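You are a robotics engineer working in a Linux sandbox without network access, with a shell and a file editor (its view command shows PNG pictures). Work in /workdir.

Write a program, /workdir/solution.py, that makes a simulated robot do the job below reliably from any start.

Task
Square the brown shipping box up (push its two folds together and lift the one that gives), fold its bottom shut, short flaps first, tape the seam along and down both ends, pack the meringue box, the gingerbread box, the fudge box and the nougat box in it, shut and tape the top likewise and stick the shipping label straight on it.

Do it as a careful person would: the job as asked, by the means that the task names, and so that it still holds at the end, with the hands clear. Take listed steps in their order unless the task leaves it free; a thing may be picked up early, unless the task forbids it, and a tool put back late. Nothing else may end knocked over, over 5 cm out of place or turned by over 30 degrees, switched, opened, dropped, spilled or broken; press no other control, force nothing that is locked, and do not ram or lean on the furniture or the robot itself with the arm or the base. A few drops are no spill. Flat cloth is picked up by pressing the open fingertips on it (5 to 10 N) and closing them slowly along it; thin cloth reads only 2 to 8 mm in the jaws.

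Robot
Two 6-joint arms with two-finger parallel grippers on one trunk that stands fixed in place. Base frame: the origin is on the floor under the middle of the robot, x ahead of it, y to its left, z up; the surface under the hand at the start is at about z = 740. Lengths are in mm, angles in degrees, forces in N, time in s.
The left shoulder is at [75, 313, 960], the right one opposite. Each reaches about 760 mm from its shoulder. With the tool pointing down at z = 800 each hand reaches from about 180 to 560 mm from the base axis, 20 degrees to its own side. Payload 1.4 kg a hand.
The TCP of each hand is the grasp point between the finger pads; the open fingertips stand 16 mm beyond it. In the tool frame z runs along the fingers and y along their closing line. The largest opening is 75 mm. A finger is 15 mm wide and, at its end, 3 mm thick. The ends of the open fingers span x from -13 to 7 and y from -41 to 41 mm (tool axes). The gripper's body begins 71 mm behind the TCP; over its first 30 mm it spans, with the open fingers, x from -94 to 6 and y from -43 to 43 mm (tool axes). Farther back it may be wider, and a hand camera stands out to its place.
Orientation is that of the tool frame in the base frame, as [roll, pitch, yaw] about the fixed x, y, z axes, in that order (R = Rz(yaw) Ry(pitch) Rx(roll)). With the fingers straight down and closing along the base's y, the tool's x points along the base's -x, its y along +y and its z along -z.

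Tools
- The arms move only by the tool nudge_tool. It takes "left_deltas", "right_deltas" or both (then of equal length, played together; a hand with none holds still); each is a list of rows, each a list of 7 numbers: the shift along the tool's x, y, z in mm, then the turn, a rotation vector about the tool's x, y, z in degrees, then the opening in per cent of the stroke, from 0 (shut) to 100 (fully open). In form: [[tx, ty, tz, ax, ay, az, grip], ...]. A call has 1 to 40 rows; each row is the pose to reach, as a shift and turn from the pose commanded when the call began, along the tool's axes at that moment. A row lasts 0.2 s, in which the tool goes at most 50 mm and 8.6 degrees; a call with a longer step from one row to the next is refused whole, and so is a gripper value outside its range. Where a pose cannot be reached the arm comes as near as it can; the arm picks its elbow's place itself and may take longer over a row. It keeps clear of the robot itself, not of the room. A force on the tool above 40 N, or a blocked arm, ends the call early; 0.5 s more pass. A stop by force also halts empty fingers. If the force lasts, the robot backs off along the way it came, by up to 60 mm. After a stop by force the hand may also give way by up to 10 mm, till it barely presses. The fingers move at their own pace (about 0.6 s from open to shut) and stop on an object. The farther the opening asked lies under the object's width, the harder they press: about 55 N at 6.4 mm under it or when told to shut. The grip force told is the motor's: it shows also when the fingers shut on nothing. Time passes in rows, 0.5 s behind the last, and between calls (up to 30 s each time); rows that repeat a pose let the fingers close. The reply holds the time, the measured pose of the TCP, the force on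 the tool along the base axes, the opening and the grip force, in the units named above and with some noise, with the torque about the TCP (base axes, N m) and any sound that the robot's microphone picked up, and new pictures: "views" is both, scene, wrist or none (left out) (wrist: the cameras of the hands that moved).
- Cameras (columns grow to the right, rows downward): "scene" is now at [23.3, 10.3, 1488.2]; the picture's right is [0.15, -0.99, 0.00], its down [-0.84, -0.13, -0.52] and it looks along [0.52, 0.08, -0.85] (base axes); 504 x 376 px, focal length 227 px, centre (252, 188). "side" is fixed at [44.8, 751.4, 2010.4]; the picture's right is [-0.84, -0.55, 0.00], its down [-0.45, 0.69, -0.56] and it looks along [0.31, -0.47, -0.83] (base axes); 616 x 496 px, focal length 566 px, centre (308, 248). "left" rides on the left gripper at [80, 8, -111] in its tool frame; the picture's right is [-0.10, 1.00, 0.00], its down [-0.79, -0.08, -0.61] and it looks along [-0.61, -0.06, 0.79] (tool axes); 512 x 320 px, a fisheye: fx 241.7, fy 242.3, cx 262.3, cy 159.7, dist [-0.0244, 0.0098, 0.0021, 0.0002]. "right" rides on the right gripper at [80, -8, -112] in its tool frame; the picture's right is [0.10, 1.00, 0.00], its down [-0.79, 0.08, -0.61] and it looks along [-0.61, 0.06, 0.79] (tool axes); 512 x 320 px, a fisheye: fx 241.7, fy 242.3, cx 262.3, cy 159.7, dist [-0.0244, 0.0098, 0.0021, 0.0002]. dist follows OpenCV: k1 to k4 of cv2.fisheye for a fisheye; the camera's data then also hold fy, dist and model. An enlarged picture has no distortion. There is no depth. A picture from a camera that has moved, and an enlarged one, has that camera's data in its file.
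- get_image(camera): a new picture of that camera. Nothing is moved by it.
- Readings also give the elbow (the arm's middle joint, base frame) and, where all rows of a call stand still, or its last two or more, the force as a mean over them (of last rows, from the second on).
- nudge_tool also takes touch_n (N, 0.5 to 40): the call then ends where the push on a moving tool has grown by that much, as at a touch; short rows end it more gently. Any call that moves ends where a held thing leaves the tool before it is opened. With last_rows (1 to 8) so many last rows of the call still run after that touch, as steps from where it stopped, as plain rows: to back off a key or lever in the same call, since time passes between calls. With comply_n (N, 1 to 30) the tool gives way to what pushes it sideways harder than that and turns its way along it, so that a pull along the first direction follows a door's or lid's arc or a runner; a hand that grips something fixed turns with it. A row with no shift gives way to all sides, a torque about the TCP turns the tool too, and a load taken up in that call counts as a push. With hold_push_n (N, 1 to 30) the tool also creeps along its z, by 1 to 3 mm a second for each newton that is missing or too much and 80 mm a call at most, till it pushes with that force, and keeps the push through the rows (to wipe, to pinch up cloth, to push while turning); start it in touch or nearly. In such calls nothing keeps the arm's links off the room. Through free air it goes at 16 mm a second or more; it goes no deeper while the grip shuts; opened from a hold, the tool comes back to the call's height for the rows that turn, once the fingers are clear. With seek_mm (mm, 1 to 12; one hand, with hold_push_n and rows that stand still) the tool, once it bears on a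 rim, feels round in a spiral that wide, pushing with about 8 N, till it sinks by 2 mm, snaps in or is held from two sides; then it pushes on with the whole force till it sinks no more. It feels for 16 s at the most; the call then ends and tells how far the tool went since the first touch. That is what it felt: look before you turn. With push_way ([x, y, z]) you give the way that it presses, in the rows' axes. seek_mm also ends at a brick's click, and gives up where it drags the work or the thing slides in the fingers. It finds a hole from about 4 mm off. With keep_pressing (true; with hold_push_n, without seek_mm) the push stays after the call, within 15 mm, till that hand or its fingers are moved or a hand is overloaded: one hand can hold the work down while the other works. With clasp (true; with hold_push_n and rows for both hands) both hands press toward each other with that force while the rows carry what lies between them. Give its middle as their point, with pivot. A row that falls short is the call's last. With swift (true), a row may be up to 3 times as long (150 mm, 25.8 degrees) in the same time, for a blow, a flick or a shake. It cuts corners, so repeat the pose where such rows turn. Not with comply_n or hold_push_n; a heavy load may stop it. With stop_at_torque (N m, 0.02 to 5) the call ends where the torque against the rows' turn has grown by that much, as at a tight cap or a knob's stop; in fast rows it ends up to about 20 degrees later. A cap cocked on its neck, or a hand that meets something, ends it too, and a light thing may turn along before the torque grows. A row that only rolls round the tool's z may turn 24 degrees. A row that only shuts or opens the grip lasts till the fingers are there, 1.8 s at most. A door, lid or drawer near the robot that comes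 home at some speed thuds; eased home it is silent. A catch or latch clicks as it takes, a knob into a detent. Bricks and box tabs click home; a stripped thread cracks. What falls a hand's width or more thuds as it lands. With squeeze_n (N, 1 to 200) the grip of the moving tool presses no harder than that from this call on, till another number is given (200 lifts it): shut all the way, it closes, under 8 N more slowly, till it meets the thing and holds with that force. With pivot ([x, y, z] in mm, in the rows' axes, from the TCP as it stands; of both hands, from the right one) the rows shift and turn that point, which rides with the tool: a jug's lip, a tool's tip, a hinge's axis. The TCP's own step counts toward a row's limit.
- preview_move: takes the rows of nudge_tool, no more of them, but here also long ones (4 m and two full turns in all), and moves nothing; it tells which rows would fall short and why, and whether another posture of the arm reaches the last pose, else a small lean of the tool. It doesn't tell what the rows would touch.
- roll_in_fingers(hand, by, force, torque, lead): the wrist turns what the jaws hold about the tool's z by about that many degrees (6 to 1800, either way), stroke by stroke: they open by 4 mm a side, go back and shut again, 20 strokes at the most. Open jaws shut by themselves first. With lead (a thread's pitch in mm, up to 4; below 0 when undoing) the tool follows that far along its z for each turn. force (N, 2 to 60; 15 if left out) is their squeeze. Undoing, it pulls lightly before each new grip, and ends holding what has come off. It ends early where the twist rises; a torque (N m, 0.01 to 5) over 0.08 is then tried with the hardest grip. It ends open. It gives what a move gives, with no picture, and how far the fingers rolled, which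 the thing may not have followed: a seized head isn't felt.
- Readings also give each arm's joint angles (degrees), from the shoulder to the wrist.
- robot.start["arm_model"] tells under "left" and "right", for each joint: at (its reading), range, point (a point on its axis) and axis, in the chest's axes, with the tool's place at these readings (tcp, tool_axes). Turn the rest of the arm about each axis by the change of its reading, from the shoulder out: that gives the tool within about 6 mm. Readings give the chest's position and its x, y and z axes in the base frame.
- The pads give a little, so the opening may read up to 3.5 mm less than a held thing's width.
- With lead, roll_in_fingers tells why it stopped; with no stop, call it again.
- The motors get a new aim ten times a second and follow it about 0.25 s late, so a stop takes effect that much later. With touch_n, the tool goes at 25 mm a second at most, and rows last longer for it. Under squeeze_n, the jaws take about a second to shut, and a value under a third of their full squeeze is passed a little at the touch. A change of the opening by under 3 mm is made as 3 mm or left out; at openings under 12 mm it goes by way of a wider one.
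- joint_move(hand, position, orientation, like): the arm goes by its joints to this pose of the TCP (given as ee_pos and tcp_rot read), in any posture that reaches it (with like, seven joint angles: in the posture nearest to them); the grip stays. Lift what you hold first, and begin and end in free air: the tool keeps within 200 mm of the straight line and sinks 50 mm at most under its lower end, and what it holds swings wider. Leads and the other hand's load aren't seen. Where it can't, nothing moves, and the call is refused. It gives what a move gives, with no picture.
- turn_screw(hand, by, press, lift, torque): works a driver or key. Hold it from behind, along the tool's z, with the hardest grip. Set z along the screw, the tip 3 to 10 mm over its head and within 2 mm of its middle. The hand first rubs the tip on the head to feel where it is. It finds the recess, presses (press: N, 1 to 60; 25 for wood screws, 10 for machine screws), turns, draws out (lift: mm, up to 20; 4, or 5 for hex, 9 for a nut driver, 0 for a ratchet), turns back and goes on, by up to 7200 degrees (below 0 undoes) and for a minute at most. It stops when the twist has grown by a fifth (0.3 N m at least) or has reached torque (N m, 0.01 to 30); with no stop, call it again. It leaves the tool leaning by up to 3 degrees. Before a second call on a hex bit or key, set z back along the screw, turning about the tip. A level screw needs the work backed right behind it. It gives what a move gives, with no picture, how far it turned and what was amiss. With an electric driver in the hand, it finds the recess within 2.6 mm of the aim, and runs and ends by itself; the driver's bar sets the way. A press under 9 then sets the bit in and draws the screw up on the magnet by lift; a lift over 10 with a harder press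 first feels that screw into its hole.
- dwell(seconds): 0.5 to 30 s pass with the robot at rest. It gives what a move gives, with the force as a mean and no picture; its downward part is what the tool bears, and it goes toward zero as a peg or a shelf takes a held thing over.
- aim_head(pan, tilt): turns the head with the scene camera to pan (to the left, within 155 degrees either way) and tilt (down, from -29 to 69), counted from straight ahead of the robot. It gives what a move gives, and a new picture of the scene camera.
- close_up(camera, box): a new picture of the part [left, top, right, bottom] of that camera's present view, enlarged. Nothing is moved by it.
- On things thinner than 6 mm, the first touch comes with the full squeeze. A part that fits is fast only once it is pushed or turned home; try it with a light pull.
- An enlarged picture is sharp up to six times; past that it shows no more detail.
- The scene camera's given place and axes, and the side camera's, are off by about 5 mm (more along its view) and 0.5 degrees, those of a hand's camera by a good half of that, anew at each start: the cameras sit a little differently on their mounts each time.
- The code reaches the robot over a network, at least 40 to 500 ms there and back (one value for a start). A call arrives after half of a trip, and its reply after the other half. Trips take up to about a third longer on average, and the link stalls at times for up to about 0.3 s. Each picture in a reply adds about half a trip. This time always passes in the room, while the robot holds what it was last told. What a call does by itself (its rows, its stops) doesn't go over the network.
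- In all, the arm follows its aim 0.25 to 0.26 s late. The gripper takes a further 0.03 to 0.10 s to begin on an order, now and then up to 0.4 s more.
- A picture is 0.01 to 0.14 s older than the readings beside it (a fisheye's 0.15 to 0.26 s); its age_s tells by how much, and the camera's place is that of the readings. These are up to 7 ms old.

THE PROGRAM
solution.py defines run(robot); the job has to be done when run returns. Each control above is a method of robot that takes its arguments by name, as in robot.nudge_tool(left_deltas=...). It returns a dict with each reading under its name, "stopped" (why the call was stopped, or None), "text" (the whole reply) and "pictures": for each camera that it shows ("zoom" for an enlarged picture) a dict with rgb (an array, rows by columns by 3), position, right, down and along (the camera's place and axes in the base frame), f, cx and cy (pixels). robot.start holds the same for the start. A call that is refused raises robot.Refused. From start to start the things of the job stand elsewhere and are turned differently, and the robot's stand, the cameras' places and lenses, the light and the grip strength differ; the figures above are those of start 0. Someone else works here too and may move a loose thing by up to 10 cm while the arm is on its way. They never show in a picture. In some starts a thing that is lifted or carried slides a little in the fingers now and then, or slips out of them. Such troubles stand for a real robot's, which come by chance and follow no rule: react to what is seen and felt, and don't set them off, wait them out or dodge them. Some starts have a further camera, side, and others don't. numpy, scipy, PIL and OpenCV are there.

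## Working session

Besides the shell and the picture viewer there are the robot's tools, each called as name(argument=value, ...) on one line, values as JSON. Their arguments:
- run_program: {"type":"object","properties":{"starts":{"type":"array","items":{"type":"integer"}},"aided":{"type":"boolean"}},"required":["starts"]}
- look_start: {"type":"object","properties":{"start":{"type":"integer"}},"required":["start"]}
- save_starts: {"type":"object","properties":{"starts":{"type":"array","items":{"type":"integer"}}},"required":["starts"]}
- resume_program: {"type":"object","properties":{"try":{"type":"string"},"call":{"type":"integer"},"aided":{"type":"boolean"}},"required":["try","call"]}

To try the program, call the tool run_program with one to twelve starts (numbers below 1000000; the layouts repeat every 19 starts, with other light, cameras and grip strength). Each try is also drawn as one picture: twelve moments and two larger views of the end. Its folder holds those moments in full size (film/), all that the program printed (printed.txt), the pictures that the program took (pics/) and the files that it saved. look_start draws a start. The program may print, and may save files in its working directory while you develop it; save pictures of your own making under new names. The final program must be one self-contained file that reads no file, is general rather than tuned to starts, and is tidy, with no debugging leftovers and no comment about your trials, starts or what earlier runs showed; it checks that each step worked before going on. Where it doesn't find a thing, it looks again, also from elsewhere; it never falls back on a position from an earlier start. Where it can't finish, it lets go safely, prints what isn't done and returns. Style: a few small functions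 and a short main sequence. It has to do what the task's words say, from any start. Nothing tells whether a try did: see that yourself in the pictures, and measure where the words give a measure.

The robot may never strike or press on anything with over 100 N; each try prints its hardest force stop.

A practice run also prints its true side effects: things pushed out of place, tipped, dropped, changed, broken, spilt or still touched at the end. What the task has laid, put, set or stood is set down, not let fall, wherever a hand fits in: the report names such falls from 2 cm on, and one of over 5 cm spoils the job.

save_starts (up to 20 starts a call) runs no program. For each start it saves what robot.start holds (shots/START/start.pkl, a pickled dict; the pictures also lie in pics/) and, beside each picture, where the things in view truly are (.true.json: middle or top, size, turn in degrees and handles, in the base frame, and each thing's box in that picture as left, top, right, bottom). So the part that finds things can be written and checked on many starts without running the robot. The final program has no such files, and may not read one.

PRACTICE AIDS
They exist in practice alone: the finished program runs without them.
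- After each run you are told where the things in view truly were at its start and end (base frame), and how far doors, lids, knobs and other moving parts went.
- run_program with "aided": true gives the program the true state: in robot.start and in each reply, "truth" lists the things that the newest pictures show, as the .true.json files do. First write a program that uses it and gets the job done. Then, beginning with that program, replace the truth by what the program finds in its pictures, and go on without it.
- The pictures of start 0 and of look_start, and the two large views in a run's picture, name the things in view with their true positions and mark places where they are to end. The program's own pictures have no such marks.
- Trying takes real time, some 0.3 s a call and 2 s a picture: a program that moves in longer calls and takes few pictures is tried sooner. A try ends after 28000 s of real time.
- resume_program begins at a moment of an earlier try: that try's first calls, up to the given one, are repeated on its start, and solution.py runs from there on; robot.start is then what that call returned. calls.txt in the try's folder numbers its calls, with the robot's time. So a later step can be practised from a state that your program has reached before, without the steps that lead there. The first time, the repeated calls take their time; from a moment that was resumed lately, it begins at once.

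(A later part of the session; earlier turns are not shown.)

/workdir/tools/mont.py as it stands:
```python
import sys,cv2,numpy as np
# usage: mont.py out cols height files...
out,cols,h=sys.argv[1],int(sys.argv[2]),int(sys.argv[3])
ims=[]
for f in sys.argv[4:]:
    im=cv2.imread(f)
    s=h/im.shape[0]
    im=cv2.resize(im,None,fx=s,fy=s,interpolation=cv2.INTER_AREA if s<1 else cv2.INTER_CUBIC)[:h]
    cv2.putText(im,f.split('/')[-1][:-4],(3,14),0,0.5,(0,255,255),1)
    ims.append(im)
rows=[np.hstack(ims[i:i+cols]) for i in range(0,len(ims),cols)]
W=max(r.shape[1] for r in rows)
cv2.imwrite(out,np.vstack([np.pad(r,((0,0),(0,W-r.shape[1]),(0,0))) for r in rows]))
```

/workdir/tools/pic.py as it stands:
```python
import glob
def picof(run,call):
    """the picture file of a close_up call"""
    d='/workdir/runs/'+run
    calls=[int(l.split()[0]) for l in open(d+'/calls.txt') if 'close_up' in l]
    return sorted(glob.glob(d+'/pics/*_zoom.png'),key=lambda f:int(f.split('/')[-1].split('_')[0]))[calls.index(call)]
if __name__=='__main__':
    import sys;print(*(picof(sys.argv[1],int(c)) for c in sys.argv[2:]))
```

```bash
cd /workdir; python3 tools/mont.py view/a.png 2 440 runs/113_start45/s/1167.png runs/113_start45/s/1195.png runs/113_start45/s/0944.png $(python3 tools/pic.py 113_start45 1145) 2>&1 | tail -1; grep -E "STOP.*force" runs/113_start45/log.txt | head -2 | cut -c150-600; grep "held!" runs/113_start*/log.txt | cut -c1-220 | head -30
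```

```text
he measured one [] [(array([ 25.3,   9.1, 135.7,  -3.2,  83.5,  50. ]), array([  5.6,   6.7,   3.1, -17.5,  -6.2,   5.4]), [-2.9, 5.8, 5.6]), (array([ 27. ,  29.4, 109.3,  10.1,  72.1,  24.5]), array([ 6.1,  6.3,  3.3, -2.7, -8.5,  3.2]), [0.8, -1.7, -1.0])]
he measured one [] [(array([ 24.4,   6.4, 134.8,   0.4,  83.2,  49.5]), array([  4.7,   6.3,   1.7, -14.3,  -7.6,   4.9]), [-2.6, 4.4, 6.1]), (array([ 27.7,  28.6, 106.8,  13.3,  72.3,  24.8]), array([ 6.4,  4.8,  2.4, -2.4, -8.9,  4.1]), [-0.2, 0.8, -2.0])]
runs/113_start38/log.txt:#131 held! | bw=140 lw=40 rw=40 | in [446.0, 131.0, 824.0] -90.0 | tips [345.7 111.6 743.5] [498.  -79.8 848. ] | F [-4 -1 22] [ 2 -6 -3]
runs/113_start38/log.txt:#169 held! | bw=45 lw=135 rw=135 | in [445.0, -6.0, 823.0] -92.0 | tips [ 263.9  474.9 1002.9] [479.3   0.5 852.2] | F [2 1 3] [-5 -5  6]
runs/113_start38/log.txt:#223 held! | bw=92 lbf=132 lw=88 rbf=129 rw=88 | in [420.0, -6.0, 916.0] -74.0 | tips [390.3  55.2 885.4] [419.2 -74.6 880.3] | F [ 1 -4  8] [-2  5  6]
runs/113_start38/log.txt:#887 held! | bbf=90 fbf=90 lbf=90 ltf=127 lw=88 rbf=90 rtf=130 rw=88 | in [420.0, -2.0, 748.0] 106.0 | tips [389.4  64.5 808.6] [417.5 -64.6 803. ] | F [-1 -4 10] [-4  3  7]
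runs/113_start40/log.txt:#129 held! | bw=136 lw=44 rw=44 | in [423.0, 119.0, 823.0] -92.0 | tips [332.  100.4 739.7] [423.1 -78.1 854.9] | F [-2  0 19] [ 0 -6 -4]
runs/113_start40/log.txt:#164 held! | bw=45 lw=135 rw=135 | in [414.0, -14.0, 823.0] -95.0 | tips [259.4 474.2 998.6] [430.7 -10.  852.6] | F [4 3 2] [-4 -5  7]
runs/113_start40/log.txt:#222 held! | bw=93 lbf=133 lw=87 rbf=129 rw=87 | in [405.0, -8.0, 916.0] -75.0 | tips [385.2  52.3 881.4] [416.7 -79.4 881.2] | F [ 2 -4  6] [-3  3  7]
runs/113_start40/log.txt:#835 held! | bbf=90 fbf=90 lbf=90 ltf=127 lw=88 rbf=90 rtf=132 rw=88 | in [411.0, -8.0, 748.0] 103.0 | tips [388.5  55.9 803.4] [425.4 -73.5 806.3] | F [-1 -4  8] [0 4 6]
runs/113_start42/log.txt:#129 held! | bw=140 lw=40 rw=40 | in [440.0, 20.0, 823.0] -93.0 | tips [349.    0.6 737.7] [ 496.6 -197.1  847.5] | F [-3  0 22] [ 1 -7 -2]
runs/113_start42/log.txt:#168 held! | bw=45 lw=135 rw=135 | in [424.0, -140.0, 823.0] -96.0 | tips [265.4 473.5 996.4] [ 465.9 -122.5  865. ] | F [4 2 2] [-2 -7 15]
runs/113_start42/log.txt:#225 held! | bw=92 lbf=133 lw=88 rbf=129 rw=88 | in [406.0, 0.0, 916.0] -74.0 | tips [386.2  62.4 880.9] [422.2 -70.  883. ] | F [ 2 -3  6] [-3  4  6]
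runs/113_start42/log.txt:#819 held! | bbf=90 fbf=90 lbf=90 ltf=127 lw=90 rbf=90 rtf=133 rw=90 | in [415.0, -2.0, 748.0] 105.0 | tips [386.8  61.2 802.3] [423.8 -68.2 804.5] | F [-2 -3  9] [-2  4  7]
runs/113_start43/log.txt:#133 held! | bw=134 lw=46 rw=46 | in [421.0, 31.0, 824.0] -97.0 | tips [325.7  30.6 738.3] [ 395.4 -166.4  856.4] | F [-3  1 24] [ 0 -4 -3]
runs/113_start43/log.txt:#171 held! | bw=45 lw=135 | in [400.0, -107.0, 823.0] -98.0 | tips [ 264.3  482.4 1005.1] [ 433.2 -100.2  848.9] | F [ 1  0 -3] [-4 -5 10]
runs/113_start43/log.txt:#227 held! | bw=93 lbf=132 lw=87 rbf=129 rw=87 | in [413.0, -14.0, 916.0] -74.0 | tips [385.5  49.9 881.3] [416.3 -80.7 881.1] | F [ 2 -4  6] [-1  3  7]
runs/113_start43/log.txt:#848 held! | bbf=90 fbf=90 lbf=90 ltf=127 lw=88 rbf=90 rtf=131 rw=88 | in [413.0, -8.0, 748.0] 104.0 | tips [390.2  65.  804.4] [412.9 -68.4 804. ] | F [ 0 -4  7] [-2  3  8]
runs/113_start45/log.txt:#267 held! | bw=144 fbf=2 lw=36 rw=36 | in [442.0, 204.0, 824.0] -89.0 | tips [348.1 185.4 737.1] [439.1  -9.1 835.9] | F [-3  0 22] [  0 -10  -1]
runs/113_start45/log.txt:#305 held! | bw=45 lw=135 rw=135 | in [434.0, 56.0, 823.0] -94.0 | tips [259.1 486.  998.7] [462.1 101.8 878.2] | F [ 1 -1 -3] [2 2 8]
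runs/113_start45/log.txt:#359 held! | bw=92 lbf=134 lw=88 rbf=129 rw=88 | in [414.0, 30.0, 916.0] -76.0 | tips [384.4 101.9 880.5] [413.  -35.3 880.4] | F [ 0 -2  7] [0 4 5]
runs/113_start47/log.txt:#134 held! | bw=138 lw=42 rw=42 | in [434.0, 161.0, 824.0] -91.0 | tips [343.8 142.3 739.4] [432.7 -43.2 852.6] | F [-3  1 21] [ 2 -5 -2]
runs/113_start47/log.txt:#172 held! | bw=45 lw=135 rw=135 | in [429.0, 23.0, 823.0] -92.0 | tips [260.  483.8 997.8] [463.6  31.1 852.1] | F [3 2 1] [-6 -6  6]
runs/113_start47/log.txt:#229 held! | bw=93 lbf=134 lw=87 rbf=129 rw=87 | in [409.0, -8.0, 916.0] -74.0 | tips [382.1  51.8 877. ] [420.8 -78.8 885.6] | F [ 1 -2  4] [-4  4  9]
runs/113_start47/log.txt:#870 held! | bbf=90 fbf=90 lbf=90 ltf=127 lw=88 rbf=90 rtf=133 rw=88 | in [409.0, -10.0, 748.0] 103.0 | tips [380.7  60.1 802.8] [414.9 -70.9 804.9] | F [-1 -3  8] [-2  3  8]
runs/113_start50/log.txt:#142 held! | bw=136 lw=44 | in [397.0, 21.0, 823.0] -74.0 | tips [317.5 -22.5 743.2] [ 510.  -160.2  861.8] | F [-2 -3 21] [ 3 -4 -1]
runs/113_start50/log.txt:#180 held! | bw=45 lw=135 rw=135 | in [438.0, -107.0, 823.0] -73.0 | tips [ 267.1  482.1 1004.4] [489.3 -82.8 853.1] | F [-3 -3 -3] [ 4 -2  9]
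runs/113_start50/log.txt:#237 held! | bw=92 lbf=133 lw=88 rbf=129 rw=88 | in [410.0, -6.0, 916.0] -75.0 | tips [388.1  57.5 881.2] [421.9 -70.6 879.5] | F [ 3 -5  6] [-2  3  6]
runs/113_start51/log.txt:#134 held! | bw=138 lw=42 rw=42 | in [422.0, 77.0, 823.0] -90.0 | tips [343.1  51.4 738.8] [ 496.5 -129.8  849.9] | F [-4  1 23] [ 2 -6 -2]
runs/113_start51/log.txt:#173 held! | bw=45 lw=135 rw=135 | in [419.0, -75.0, 823.0] -91.0 | tips [274.5 477.3 997.4] [470.4 -52.9 868.5] | F [ 0 -1 -3] [ 0 -5 12]
runs/113_start51/log.txt:#227 held! | bw=93 lbf=134 lw=87 rbf=129 rw=87 | in [401.0, -4.0, 916.0] -76.0 | tips [381.2  57.2 880. ] [418.  -74.3 885.4] | F [ 1 -3  5] [-2  5  7]
runs/113_start52/log.txt:#134 held! | bw=136 lw=44 | in [446.0, 83.0, 824.0] -98.0 | tips [351.5  70.6 734.5] [ 418.4 -122.5  851. ] | F [-1  0 18] [-1 -4 -3]
```

View /workdir/view/a.png

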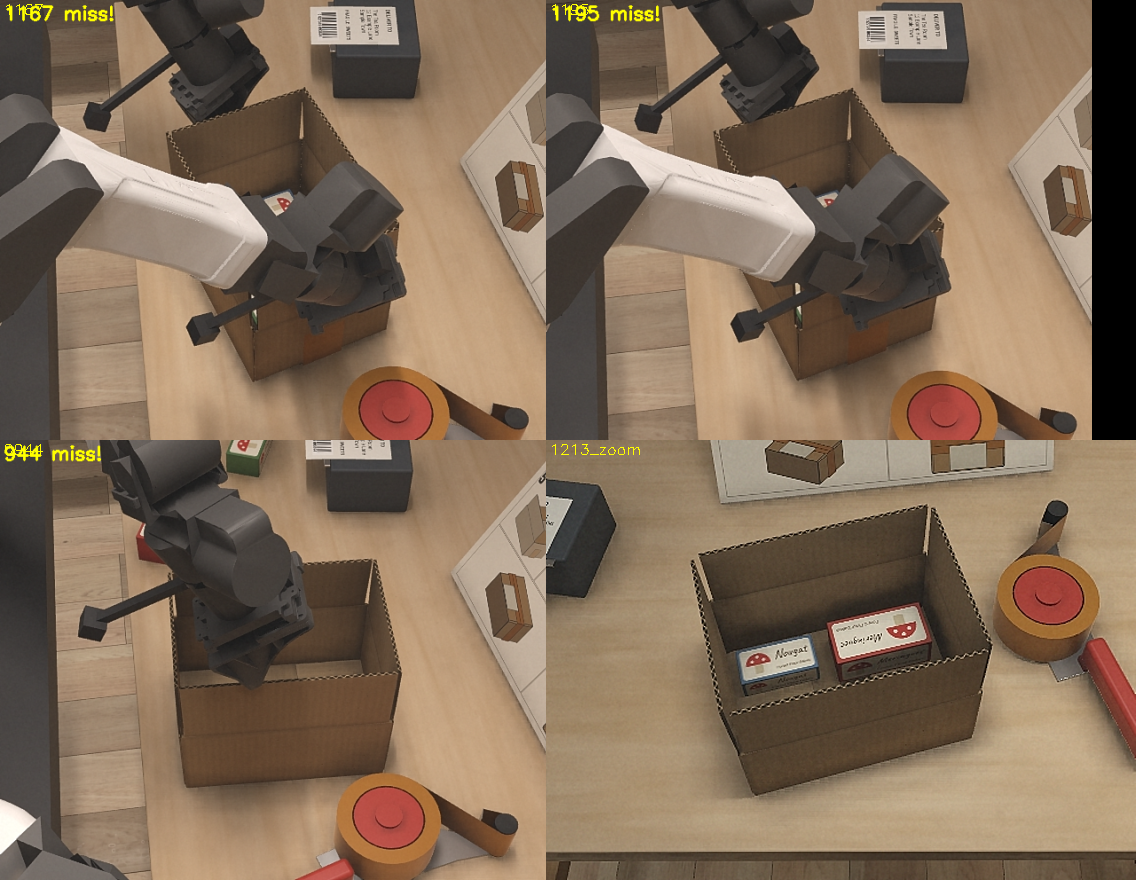

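```bash
cd /workdir; awk '/== 9 turn/{p=1} /== 10 pack/{p=0} p' runs/113_start45/log.txt | cut -c1-260; cat src/f_clasp.py; for d in runs/113_start*; do echo $d $(grep -A3 "== 10 pack" $d/log.txt | grep -m1 flaps) $(grep -m1 "down! .*\..*bbf=.*tips.*7[67].\.. *\]" $d/log.txt | grep -oE "[a-z]tf=-?[0-9]+"); done
```

```text
== 9 turn_over call 849 t=1769 23:29 cpu 109
search 0 [447.9  41.8 871. ] 65.7 0.49 0.9 0:1.49 1:1.20
tape [60. 60. 58. 58. 55. 57. 57. 57. 58. 55. 56. 59. 56. 55. 57. 58. 57. 56. 54. 56. 55. 22. 18. 15.]
easiest 0 [] 0.0
turning [410.  -5.] (30, 112)
confirm shipping box [ 0.3 -0.4] 0.5 [ 0.3 -0.3] 0.5
   box [('', {'centre': [406.0, -86.0, 871.0], 'yaw': -9.0, 'tilt': 89}), ('inside', {'top': [419.0, -6.0, 917.0], 'yaw': -9.0})] mid [409.9  -0.3 908.2]
#869 down! | bbf=90 btf=6 bw=90 fbf=90 ftf=4 lbf=90 lw=90 rbf=90 rw=90 | in [419.0, -6.0, 917.0] -9.0 | tips [425.9  82.1 905.1] [393.8 -82.8 911.3] | F [2 8 5] [-1 -6  7]
confirm shipping box [ 3.8 -3.6] 0.49 [ 3.9 -3.6] 0.49
settle left 1 8 [-0.   1.6 -1.   1.4 -0.1 -0.8] [ 2.   0.5  0.6 -4.9  1.8  3.6]
   box [('', {'centre': [421.0, -93.0, 853.0], 'yaw': 87.0, 'tilt': 89}), ('inside', {'top': [471.0, -14.0, 854.0], 'yaw': 87.0})] mid [407.3  -5.4 884.4]
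#904 down! | bbf=90 btf=5 bw=90 fbf=90 lbf=90 lw=90 rbf=90 | in [471.0, -14.0, 854.0] 87.0 | tips [416.4  77.7 891. ] [398.2 -88.5 877.7] | F [-2 10  8] [ 0 -7  3]
search 1 [423.8  -4.3 854. ] 85.4 0.46 0.82 1:1.46 0:1.25
   box [('', {'centre': [406.0, -88.0, 792.0], 'yaw': 177.0, 'tilt': 90}), ('inside', {'top': [410.0, -6.0, 748.0], 'yaw': 177.0})] mid [407.3  -1.  859.7]
#931 down! | bbf=90 btf=10 bw=90 fbf=90 ftf=8 rw=90 | in [410.0, -6.0, 748.0] 177.0 | tips [411.8  79.5 856.4] [402.9 -81.4 862.9] | F [-6  7 10] [-10  -4   9]
UNREACH 1  0 [  2.7  54.3  69.5  88.6  18.7 -55.1]
UNREACH 2  0 [  2.2  53.8  68.3  91.6  19.  -56.6]
search 0 [406.8   0.4 871. ] 87.6 0.32 0.68 0:1.32 1:1.22
tape [-1.  0.  2.  0.  3.  1.  3.  2.  2.  5.  3.  0.  1.  1.  1.  1.  1. -0. -1.  2.  2. -1.  1.  2.]
search (0, 0, 0, 0) [406.    0.4 792.5] 87.1 0.45 0.66 (0, 0, 0, 0):1.45
flaps (0, 0, 6, 3) [405.5   0.3 792.5] 87.0 0.49

# ---------------------------------------------------------------- turning the box over

def clasping(seat, right, along, height, gap=0):
    """The hands with their tips on the long walls, so far along the seam from the middle and so high over the table.

    The pads only grip with the fingers nearly square to the wall; right is the right hand's heading and pitch.
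    """
    T, slants = shift(z=TABLE + height - seat[2, 3]) @ seat @ turn(Z, -90) @ shift(along), {"left": (22, 63), "right": right}
    return {side: T @ turn(X, -90 * way) @ hand((0, 0, SHORT + CARD + 1 + gap), *slants[side], lean=7 * way)
            for side, way in WAYS.items()}


def carry(rig, seat, *hold):
    """Take the box along between the tips, which are kept in line."""
    rig.reach(clasping(seat, *hold), {side: -7.5 * way * seat[:3, 0] for side, way in WAYS.items()}, most=4, within=5)
    dev(rig, "carry %d" % hold[2])


def clasp(rig, *hold):
    rig.move(clasping(*hold, 14), 100)
    rig.move(clasping(*hold, 7), 60)
    rig.settle(*HANDS)
    carry(rig, *hold)


def unclasp(rig, seat, right, along, height):
    rig.move(clasping(seat, right, along, height - 10), 30)
    dev(rig, "down!")
    rig.ease(clasping(seat, right, along, height - 2))
    rig.move(clasping(seat, right, along, height, 14), 80)


def fetch(rig, seat, spot, right, along):
    """Clasp the box above its weight and carry it to a spot; returns its seat there."""
    spot = shift(z=seat[2, 3] - spot[2, 3]) @ spot
    clasp(rig, seat, right, along, 162)
    for part in (0, 0.5, 1):
        carry(rig, between(seat, spot, part), right, along, 168)
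    unclasp(rig, spot, right, along, 162)
    rig.remember(BOX, spot, rig.shapes[BOX])
    return confirm(rig, BOX)


def tumble(rig, seat, right, along, height, reach):
    """Clasp the box behind its weight and lift it, so that it swings a quarter turn over its edge so far ahead."""
    top = np.hypot(reach, height) + 8
    clasp(rig, seat, right, along, height)
    for ahead, z in ((0, height + 20), (0, top - 18), (0, top), (25, top - 14), (42, reach + 10)):
        carry(rig, seat, right, along + ahead, z)
    unclasp(rig, seat, right, along + 45, reach)
    rig.move(clasping(seat, right, along + 45, 160, 35), 100)


def turning_place(rig):
    """Where the box is best turned over, and how the right hand holds it there."""
    def trouble(place):
        holds = [clasping(*place, *hold) for hold in ((-50, 106, 0), (-50, 106, 14), (-48, 206, 0), (0, 104, 0), (0, 110, 14))]
        return sum(rig.trouble(side, [hold[side] for hold in holds], rig.around(BOX), 0) for side in HANDS)

    ways = ((410, 80, (30, 112)), (400, 90, (-22, 63)), (385, 90, (-22, 63)))
    return easiest([(shift(x, y, TABLE + BRIM) @ turn(Z, yaw), right)
                    for y in (-5, 15, -35, 35) for x, yaw, right in ways], trouble)


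def how_turned(rig):
    """By how many quarter turns the box with the taped bottom has been turned over; also returns its seat."""
    shapes = standing(SHUT, OPEN), box_shape(aim((0, 0, 0), -Y, Z), LONG + CARD, SHUT, OPEN)
    turns, seat, _ = search(rig, dict(enumerate(shapes)))
    rig.remember(BOX, seat, shapes[turns])
    return turns or 2 * (tape_gaps(rig, seat) > 12), seat


def turn_over(rig):
    """Carry the box to where the hands have room, and turn it end over end onto its taped bottom."""
    turns, seat = how_turned(rig)
    if turns < 2:
        spot, right = turning_place(rig)
        log("turning", spot[:2, 3], right)
        rig.grip(dict.fromkeys(HANDS, 0))
        rig.travel(clasping(seat, right, 0, 215, 35))
        seat = fetch(rig, confirm(rig, BOX), spot, right, -12 * turns)
        if not turns:
            tumble(rig, seat, right, -48, 112, 48 + LONG + CARD)
            turns, seat = how_turned(rig)
            check(turns == 1, "the box doesn't swing onto its end")
        tumble(rig, seat, right, -62, 108, 62 + LID)
        rig.park()
        check(how_turned(rig)[0] == 2, "the box doesn't swing onto its bottom")
    find_box(rig, SHUT, OPEN)
runs/113_start38 flaps (0, 0, 3, 0) [429. -19.1 792.5] 85.4 0.49
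runs/113_start40 flaps (0, 0, 3, 0) [423.2 -16.6 792.5] 86.2 0.5
runs/113_start42 flaps (3, 0, 3, 0) [402.2 17.9 792.5] 87.3 0.54
runs/113_start43 flaps (0, 0, 3, 0) [424.2 2.2 792.5] 87.6 0.53
runs/113_start45 flaps (0, 0, 9, 0) [407.5 0.7 792.5] 87.5 0.5 btf=3
runs/113_start47 flaps (0, 0, 3, 0) [424.1 -10.3 792.5] 88.9 0.51
runs/113_start50 flaps (0, 0, 3, 0) [384.8 -27.3 792.5] 79.5 0.49
runs/113_start51 flaps (3, 0, 3, 0) [427.1 -37.5 792.5] 93.2 0.5
runs/113_start52 flaps (3, 0, 3, 0) [382.4 -5.7 792.5] 92.0 0.5
runs/113_start53 flaps (3, 0, 3, 0) [418.1 -6.6 792.5] 88.9 0.49
runs/113_start54 flaps (0, 0, 3, 3) [416.5 -5.3 792.5] 84.4 0.54
runs/113_start55
```

```bash
cd /workdir; for d in runs/113_start*; do echo $d; awk '/== 9 turn/{p=1} /== 10 pack/{p=0} p' $d/log.txt | grep -E "^#.*down|^turning" | sed -E 's/(bbf|bw|fbf|lbf|lw|rbf|rw)=[0-9]+ //g' | cut -c1-200; done
```

```text
runs/113_start38
turning [410.  -5.] (30, 112)
#572 down! | | in [417.0, -4.0, 916.0] -9.0 | tips [429.7  75.9 902.1] [395.3 -86.6 895.8] | F [2 7 3] [ 0 -7  3]
#600 down! | | in [482.0, -15.0, 865.0] -97.0 | tips [426.5  76.4 903.4] [404.2 -88.1 902.1] | F [-6  8  6] [ 0 -7  5]
#625 down! | btf=3 ftf=4 | in [435.0, -20.0, 748.0] 176.0 | tips [425.4  61.5 856.6] [ 400.3 -101.1  844.6] | F [-6  9  7] [-9 -3  3]
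runs/113_start40
turning [410.  -5.] (30, 112)
#573 down! | | in [408.0, -6.0, 919.0] -8.0 | tips [424.6  75.6 903.3] [394.2 -89.5 891.4] | F [2 9 4] [ 0 -7  2]
#599 down! | | in [471.0, -14.0, 860.0] -96.0 | tips [427.3  75.4 897.7] [402.2 -91.  899.1] | F [-4  9  8] [ 0 -8  5]
#618 down! | btf=6 ftf=8 | in [416.0, -15.0, 748.0] 175.0 | tips [423.1  64.5 857.5] [405.3 -97.5 861.9] | F [-6 10  8] [-10  -6   7]
runs/113_start42
turning [400.  15.] (-22, 63)
#567 down! | ftf=4 | in [400.0, 19.0, 916.0] -3.0 | tips [405.2 101.2 900.6] [397.6 -67.1 903.1] | F [0 9 4] [-5 -8  6]
#585 down! | | in [461.0, 17.0, 854.0] 87.0 | tips [413.  100.4 901.7] [400.3 -67.5 904.5] | F [-6  9  5] [-7 -8  5]
#609 down! | btf=7 ftf=6 | in [398.0, 21.0, 748.0] 178.0 | tips [404.2  99.5 857.4] [396.9 -63.9 857.9] | F [-5 10  9] [ -6 -10   8]
runs/113_start43
turning [410.  15.] (30, 112)
#571 down! | | in [414.0, 9.0, 917.0] -7.0 | tips [425.1  96.2 898.4] [392.4 -67.5 894.4] | F [0 6 2] [ 0 -7  3]
#591 down! | | in [481.0, 1.0, 867.0] -94.0 | tips [428.5  96.  902.3] [409.4 -68.8 905.8] | F [-7 10  5] [-5 -7  5]
#617 down! | btf=5 | in [427.0, -8.0, 752.0] 178.0 | tips [425.3  84.2 853.7] [415.9 -81.3 849.1] | F [-4  8  7] [-7 -4  2]
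runs/113_start45
turning [410.  -5.] (30, 112)
#869 down! | btf=6 ftf=4 | in [419.0, -6.0, 917.0] -9.0 | tips [425.9  82.1 905.1] [393.8 -82.8 911.3] | F [2 8 5] [-1 -6  7]
#904 down! | btf=5 | in [471.0, -14.0, 854.0] 87.0 | tips [416.4  77.7 891. ] [398.2 -88.5 877.7] | F [-2 10  8] [ 0 -7  3]
#931 down! | btf=10 ftf=8 | in [410.0, -6.0, 748.0] 177.0 | tips [411.8  79.5 856.4] [402.9 -81.4 862.9] | F [-6  7 10] [-10  -4   9]
runs/113_start47
turning [410.  -5.] (30, 112)
#576 down! | | in [413.0, -10.0, 917.0] -6.0 | tips [424.6  75.3 901.6] [395.  -88.6 894.8] | F [0 9 3] [-1 -7  3]
#604 down! | | in [477.0, -15.0, 856.0] 85.0 | tips [427.4  72.9 904.7] [408.  -92.  892.4] | F [-5  9  7] [-2 -7  4]
#632 down! | btf=4 ftf=3 | in [424.0, -13.0, 748.0] 178.0 | tips [424.3  73.1 855. ] [413.  -93.  843.8] | F [-6  7  8] [-2 -6  2]
runs/113_start50
turning [385. -35.] (-22, 63)
#616 down! | | in [383.0, -36.0, 916.0] -5.0 | tips [392.3  51.1 905.4] [ 381.5 -118.8  907. ] | F [-5 10  8] [ 2 -9  8]
#635 down! | | in [440.0, -40.0, 854.0] 83.0 | tips [395.6  52.  904.4] [ 378.2 -116.6  905.9] | F [-5 10  6] [-8 -7  7]
#653 down! | btf=7 ftf=7 | in [379.0, -31.0, 748.0] 170.0 | tips [392.7  52.7 862.5] [ 372.3 -110.9  856. ] | F [-3 10  9] [-5 -8  9]
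runs/113_start51
turning [410. -35.] (30, 112)
#575 down! | ftf=6 | in [406.0, -34.0, 916.0] -6.0 | tips [427.2  47.6 900.5] [ 397.7 -116.4  902.5] | F [1 9 5] [ 0 -7  7]
#605 down! | | in [471.0, -35.0, 857.0] 88.0 | tips [428.6  47.9 906.2] [ 411.7 -118.2  894.8] | F [-6  8  7] [ 0 -5  2]
#624 down! | btf=5 | in [417.0, -36.0, 748.0] -177.0 | tips [418.5  45.7 858.1] [ 421.  -118.3  850.1] | F [-5  8  8] [-10  -3   4]
runs/113_start52
turning [400.  -5.] (-22, 63)
#585 down! | | in [401.0, 0.0, 916.0] -2.0 | tips [403.3  81.1 902.3] [401.4 -88.2 906.6] | F [-6 10  7] [ 2 -8  8]
#602 down! | | in [459.0, 2.0, 858.0] 75.0 | tips [401.   77.9 901.7] [403.4 -91.  895.9] | F [-6  8  5] [-6 -7  4]
#618 down! | btf=7 ftf=5 | in [389.0, -1.0, 748.0] -178.0 | tips [386.8  77.3 856. ] [392.  -86.9 857.6] | F [-6  8  8] [-6 -9  8]
runs/113_start53
turning [410.  -5.] (30, 112)
#566 down! | ftf=3 | in [409.0, 4.0, 917.0] -9.0 | tips [431.3  78.5 901.7] [394.  -84.3 909.8] | F [1 9 3] [ 0 -8  6]
#598 down! | | in [470.0, -1.0, 857.0] 86.0 | tips [427.   77.8 902. ] [403.1 -87.1 892.9] | F [-7  9  6] [ 0 -7  4]
#619 down! | btf=4 ftf=3 | in [416.0, 2.0, 748.0] 179.0 | tips [421.2  77.5 852.4] [408.6 -87.2 851.5] | F [-7  9  6] [-11  -3   5]
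runs/113_start54
turning [410.  -5.] (30, 112)
#595 down! | ftf=3 | in [420.0, -14.0, 918.0] -9.0 | tips [427.5  77.5 900.2] [393.5 -86.3 902.4] | F [ 1 10  5] [-2 -7  6]
#615 down! | | in [476.0, -22.0, 854.0] 84.0 | tips [425.4  76.1 903.3] [403.1 -90.  888.1] | F [-6  8  6] [-4 -4  3]
#637 down! | btf=6 | in [419.0, -18.0, 751.0] 174.0 | tips [421.5  76.3 856.7] [404.1 -88.5 844.6] | F [-4  9  7] [-9 -3  4]
runs/113_start55
```

```bash
cd /workdir; grep -H -B2 "STOP None" runs/113_start{40,42,45,47,54,53}/log.txt | sed -E 's/runs.113_start//; s/.log.txt//; s/out of reach, approached as far as the arm can//; s/array//g' | cut -c1-330 | head -50; grep -B4 -A2 "MISS.*something" runs/113_start50/log.txt | cut -c1-220;  grep -B8 "MISS square" runs/113_start45/log.txt | cut -c1-200
```

```text
40-see gun right [-1.6  0.7 -2.2] [-0.   0.1 -1.8] 0.79
40-see gun right [ 2.5 -2.7 -1.4] [0.  0.1 2.9] 0.81
40:STOP None ["right hand : row 1 (row 1: the arm can't take that pose from this posture; short by 0.0 mm and 3.0 degrees)"] [(([ 23.6,  -1.1, 126.4, -33.2,  42.7,  84.8]), ([-0.4,  0.8,  0.5,  0.5, -0.5,  1.6]), [-0.5, 0.1, -0.1])]
--
42-settle left 1 7 [ 0.1  0.4  0.5 -0.2  0.3  1.7] [ 0.7 -0.5  1.6 -1.4  0.9 -0. ]
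42-settle left 2 6 [-0.  -0.4 -0.6 -0.1 -0.1  0. ] [ 0.6  0.5  1.  -1.5  0.9  1.1]
42:STOP None ["right hand : row 1 (row 1: the arm can't take that pose from this posture; short by 0.0 mm and 3.0 degrees)"] [(([ 25.9,  -6.3, 131.5, -33.3,  28. , -88.2]), ([ 0.1,  0.2, -0.6, -2.1,  0.3, -1.1]), [0.3, -0.5, -0.5])]
--
45-easiest 7 35 6.2
45-#459 moved! | bbf=53 bw=92 fbf=35 lbf=88 lw=88 rbf=89 rw=88 | in [440.0, 20.0, 918.0] -25.0 | tips [345.3  17.9 967.4] [ 423.2    8.  1050.7] | F [0 0 5] [-2 -2 -2]
45:STOP None ["left hand : row 1 (row 1: the arm can't take that pose from this posture; short by 0.0 mm and 3.0 degrees)"] [(([ 44. , -15.1, 151.9, -31.6,  95.3,  42.5]), ([0.2, 1.1, 0.6, 1.5, 1.1, 0.2]), [-0.3, 0.8, 1.4])]
--
45-   gun [ 657.2  -54.1 1156. ] [593.6 -27.5 935. ] box [449.6  40.3 871. ] [{'centre': [626.0, -67.0, 1048.0], 'yaw': 159.0, 'tilt': 90, 'handles': [[624.0, -65.0, 1143.0]]}]
45-#652 miss! | bbf=55 bw=91 fbf=80 ftf=-2 lbf=89 lw=89 rbf=89 | in [448.0, 37.0, 915.0] -23.0 | tips [359.7  51.5 923.9] [ 654.3  -43.1 1111. ] | F [ 0  0 22] [10  2 -3]
45:STOP None ['right hand : row 3 (row 3: the arm is stretched; short by 4.0 mm and 1.0 degrees)'] [(([ 8.5, 61.2, 23.5, 16.3, 32.3,  3.5]), ([-0.6, -1.9,  4.7, -5.4, -0.1,  2.4]), [-7.2, -1.6, -3.8])]
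--
47-easiest 0 [57, 0, 0] 0.5
47-confirm fudge box [-2.5 -2.8] 0.91 [-2.5 -2.8] 0.91
47:STOP None ["right hand : row 1 (row 1: the arm would meet the robot's body; short by 3.0 mm and 1.0 degrees)"] [(([-21.3,  -0.5, 156.4,  -9.9,  96.5,   9.6]), ([ 0.4,  0.7,  0.6,  1.6,  1.1, -0.4]), [-1.4, -0.5, 1.7])]
--
54-settle left 1 7 [-0.2  0.3  0.4  0.5 -0.3 -0.8] [0.4 1.1 0.9 1.9 0.7 0.5]
54-see gun left [-5.1  0.8 -0.9] [ 0.  -0.   0.7] 0.82
54:STOP None ["left hand : row 1 (row 1: the arm can't take that pose from this posture; short by 0.0 mm and 4.0 degrees)"] [(([ 30.6, -16.6, 139.5, -34.5,  28.5, -91.2]), ([ 0. ,  1.1,  0.7,  2.5,  0.7, -0.3]), [0.4, -0.4, 0.5])]
--
54-settle left 1 7 [-0.1  0.5  0.5  0.   0.   0. ] [ 0.4  1.2  1.3 -0.3  1.   0.6]
54-see gun left [-2.9  0.  -0.3] [-0.  -0.3  1.6] 0.78
54:STOP None ["left hand : row 1 (row 1: the arm can't take that pose from this posture; short by 0.0 mm and 4.0 degrees)"] [(([ 30.6, -16.5, 139.5, -34.5,  28.4, -91.2]), ([0.4, 0.8, 0.9, 1.6, 1. , 0.4]), [-0.1, -0.1, 0.7])]
--
53-== None withdraw call 726 t=1338 23:24 cpu 91
53-#727 miss! | bbf=90 bw=92 fbf=90 rbf=90 rw=88 | in [411.0, -3.0, 748.0] 104.0 | tips [449.2 295.5 803. ] [ 267.5 -494.5 1002.4] | F [-14   2  28] [ 1 -1  0]
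53:STOP None ["left hand : row 1 (row 1: the arm can't take that pose from this posture; short by 0.0 mm and 3.0 degrees)"] [(([ -7.4,  23.2, 122.6,  13.3,  62.6, -66.7]), ([ 1. ,  6.4,  1.9, -8.7, -0.5, -2. ]), [-0.7, 0.5, 0.5])]
--
53-== None withdraw call 741 t=1366 23:24 cpu 94
53-#742 miss! | bbf=90 bw=92 fbf=90 rbf=90 rw=88 | in [411.0, -3.0, 748.0] 104.0 | tips [448.4 293.8 801.9] [ 267.5 -494.5 1002.4] | F [-17   3  27] [ 0 -2  0]
53:STOP None ["left hand : row 1 (row 1: the arm can't take that pose from this posture; short by 0.0 mm and 3.0 degrees)"] [(([ -7.4,  23.1, 122.6,  13.3,  62.6, -66.7]), ([ 1. ,  6.1,  1.5, -8.6,  2.2, -1.9]), [0.2, 0.8, 1.4])]
--
53-== None withdraw call 756 t=1393 23:24 cpu 96
53-#757 miss! | bbf=90 bw=92 fbf=90 rbf=90 rw=88 | in [411.0, -3.0, 748.0] 104.0 | tips [447.1 292.7 800. ] [ 267.6 -495.  1002.9] | F [-13   2  24] [-1  0  0]
53:STOP None ["left hand : row 1 (row 1: the arm can't take that pose from this posture; short by 0.0 mm and 3.0 degrees)"] [(([ -7.4,  23.2, 122.4,  13.5,  62.5, -67. ]), ([ 0.8,  5.9,  1.4, -8.2,  1.8, -1.8]), [-1.5, 0.2, 1.3])]
confirm shipping box [-1.1  0.8] 0.45 [-1.1  0.8] 0.45
touch -10 {'left': 2.2, 'right': -2.1}
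settle left 3 6 [ 0.1  0.4 -0.2 -0.1 -1.5 -0.1] [-0.2  3.   1.4 -3.5 -5.3 -0.6]
settle left 4 6 [ 0.1  0.4 -0.1 -0.1 -1.5 -0.1] [-0.2  3.3 -0.1 -3.5 -6.8 -0.6]
MISS square_up something is in the way of the left hand
== None withdraw call 92 t=166 23:05 cpu 22
#93 miss! | bw=178 lw=2 rw=2 | in [376.0, 23.0, 824.0] -73.0 | tips [300.6 -16.9 752.1] [ 527.9 -198.1  747.1] | F [-4  7 12] [-7  0 -1]
--
confirm gingerbread box [ 4.4 -1.1] 0.87 [ 4.3 -0.8] 0.87
easiest 0 0 0.0
confirm shipping box [-0.5 -0.4] 0.53 [-0.4 -0.1] 0.53
settle left 1 7 [ 0.6  0.3 -1.   0.3 -0.3  0.1] [-0.5  2.6 -4.4  2.3 -1.5  0.4]
MISS pack something is in the way of the left hand
== None withdraw call 745 t=1435 23:25 cpu 95
#746 miss! | bw=90 fbf=90 lbf=90 lw=90 rw=90 | in [411.0, -8.0, 748.0] 106.0 | tips [397.8 -54.3 958.2] [ 268.8 -495.9 1009.8] | F [-11   9  -6] [1 0 0]
outside [-12.5   0.3  -8. ]
at [-3.5 -0.2 -7.4]
at [ 7.9 -0.1 -7.2]
touch -10 {'left': -1.8}
landed [14.3 -2.4 -8.7]
bear {'left': array([-3.9, -0.8, -3.3])}
bearing [  9.9  -3.9 -12.8]
bear {'right': array([-10.4,  21.1,   8.2])}
MISS square_up the box slides from under the left hand
--
outside [-12.9   0.   -7.4]
at [-0.8 -2.3 -5.9]
at [ 5.4  1.8 -8.6]
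touch -10 {'left': -2.2}
landed [16.8 -0.4 -7.8]
bear {'left': array([-5.2,  0.3, -3.8])}
bearing [  8.2  -0.7 -13.6]
bear {'right': array([-13.2,  22.8,   9.4])}
MISS square_up the box slides from under the left hand
```

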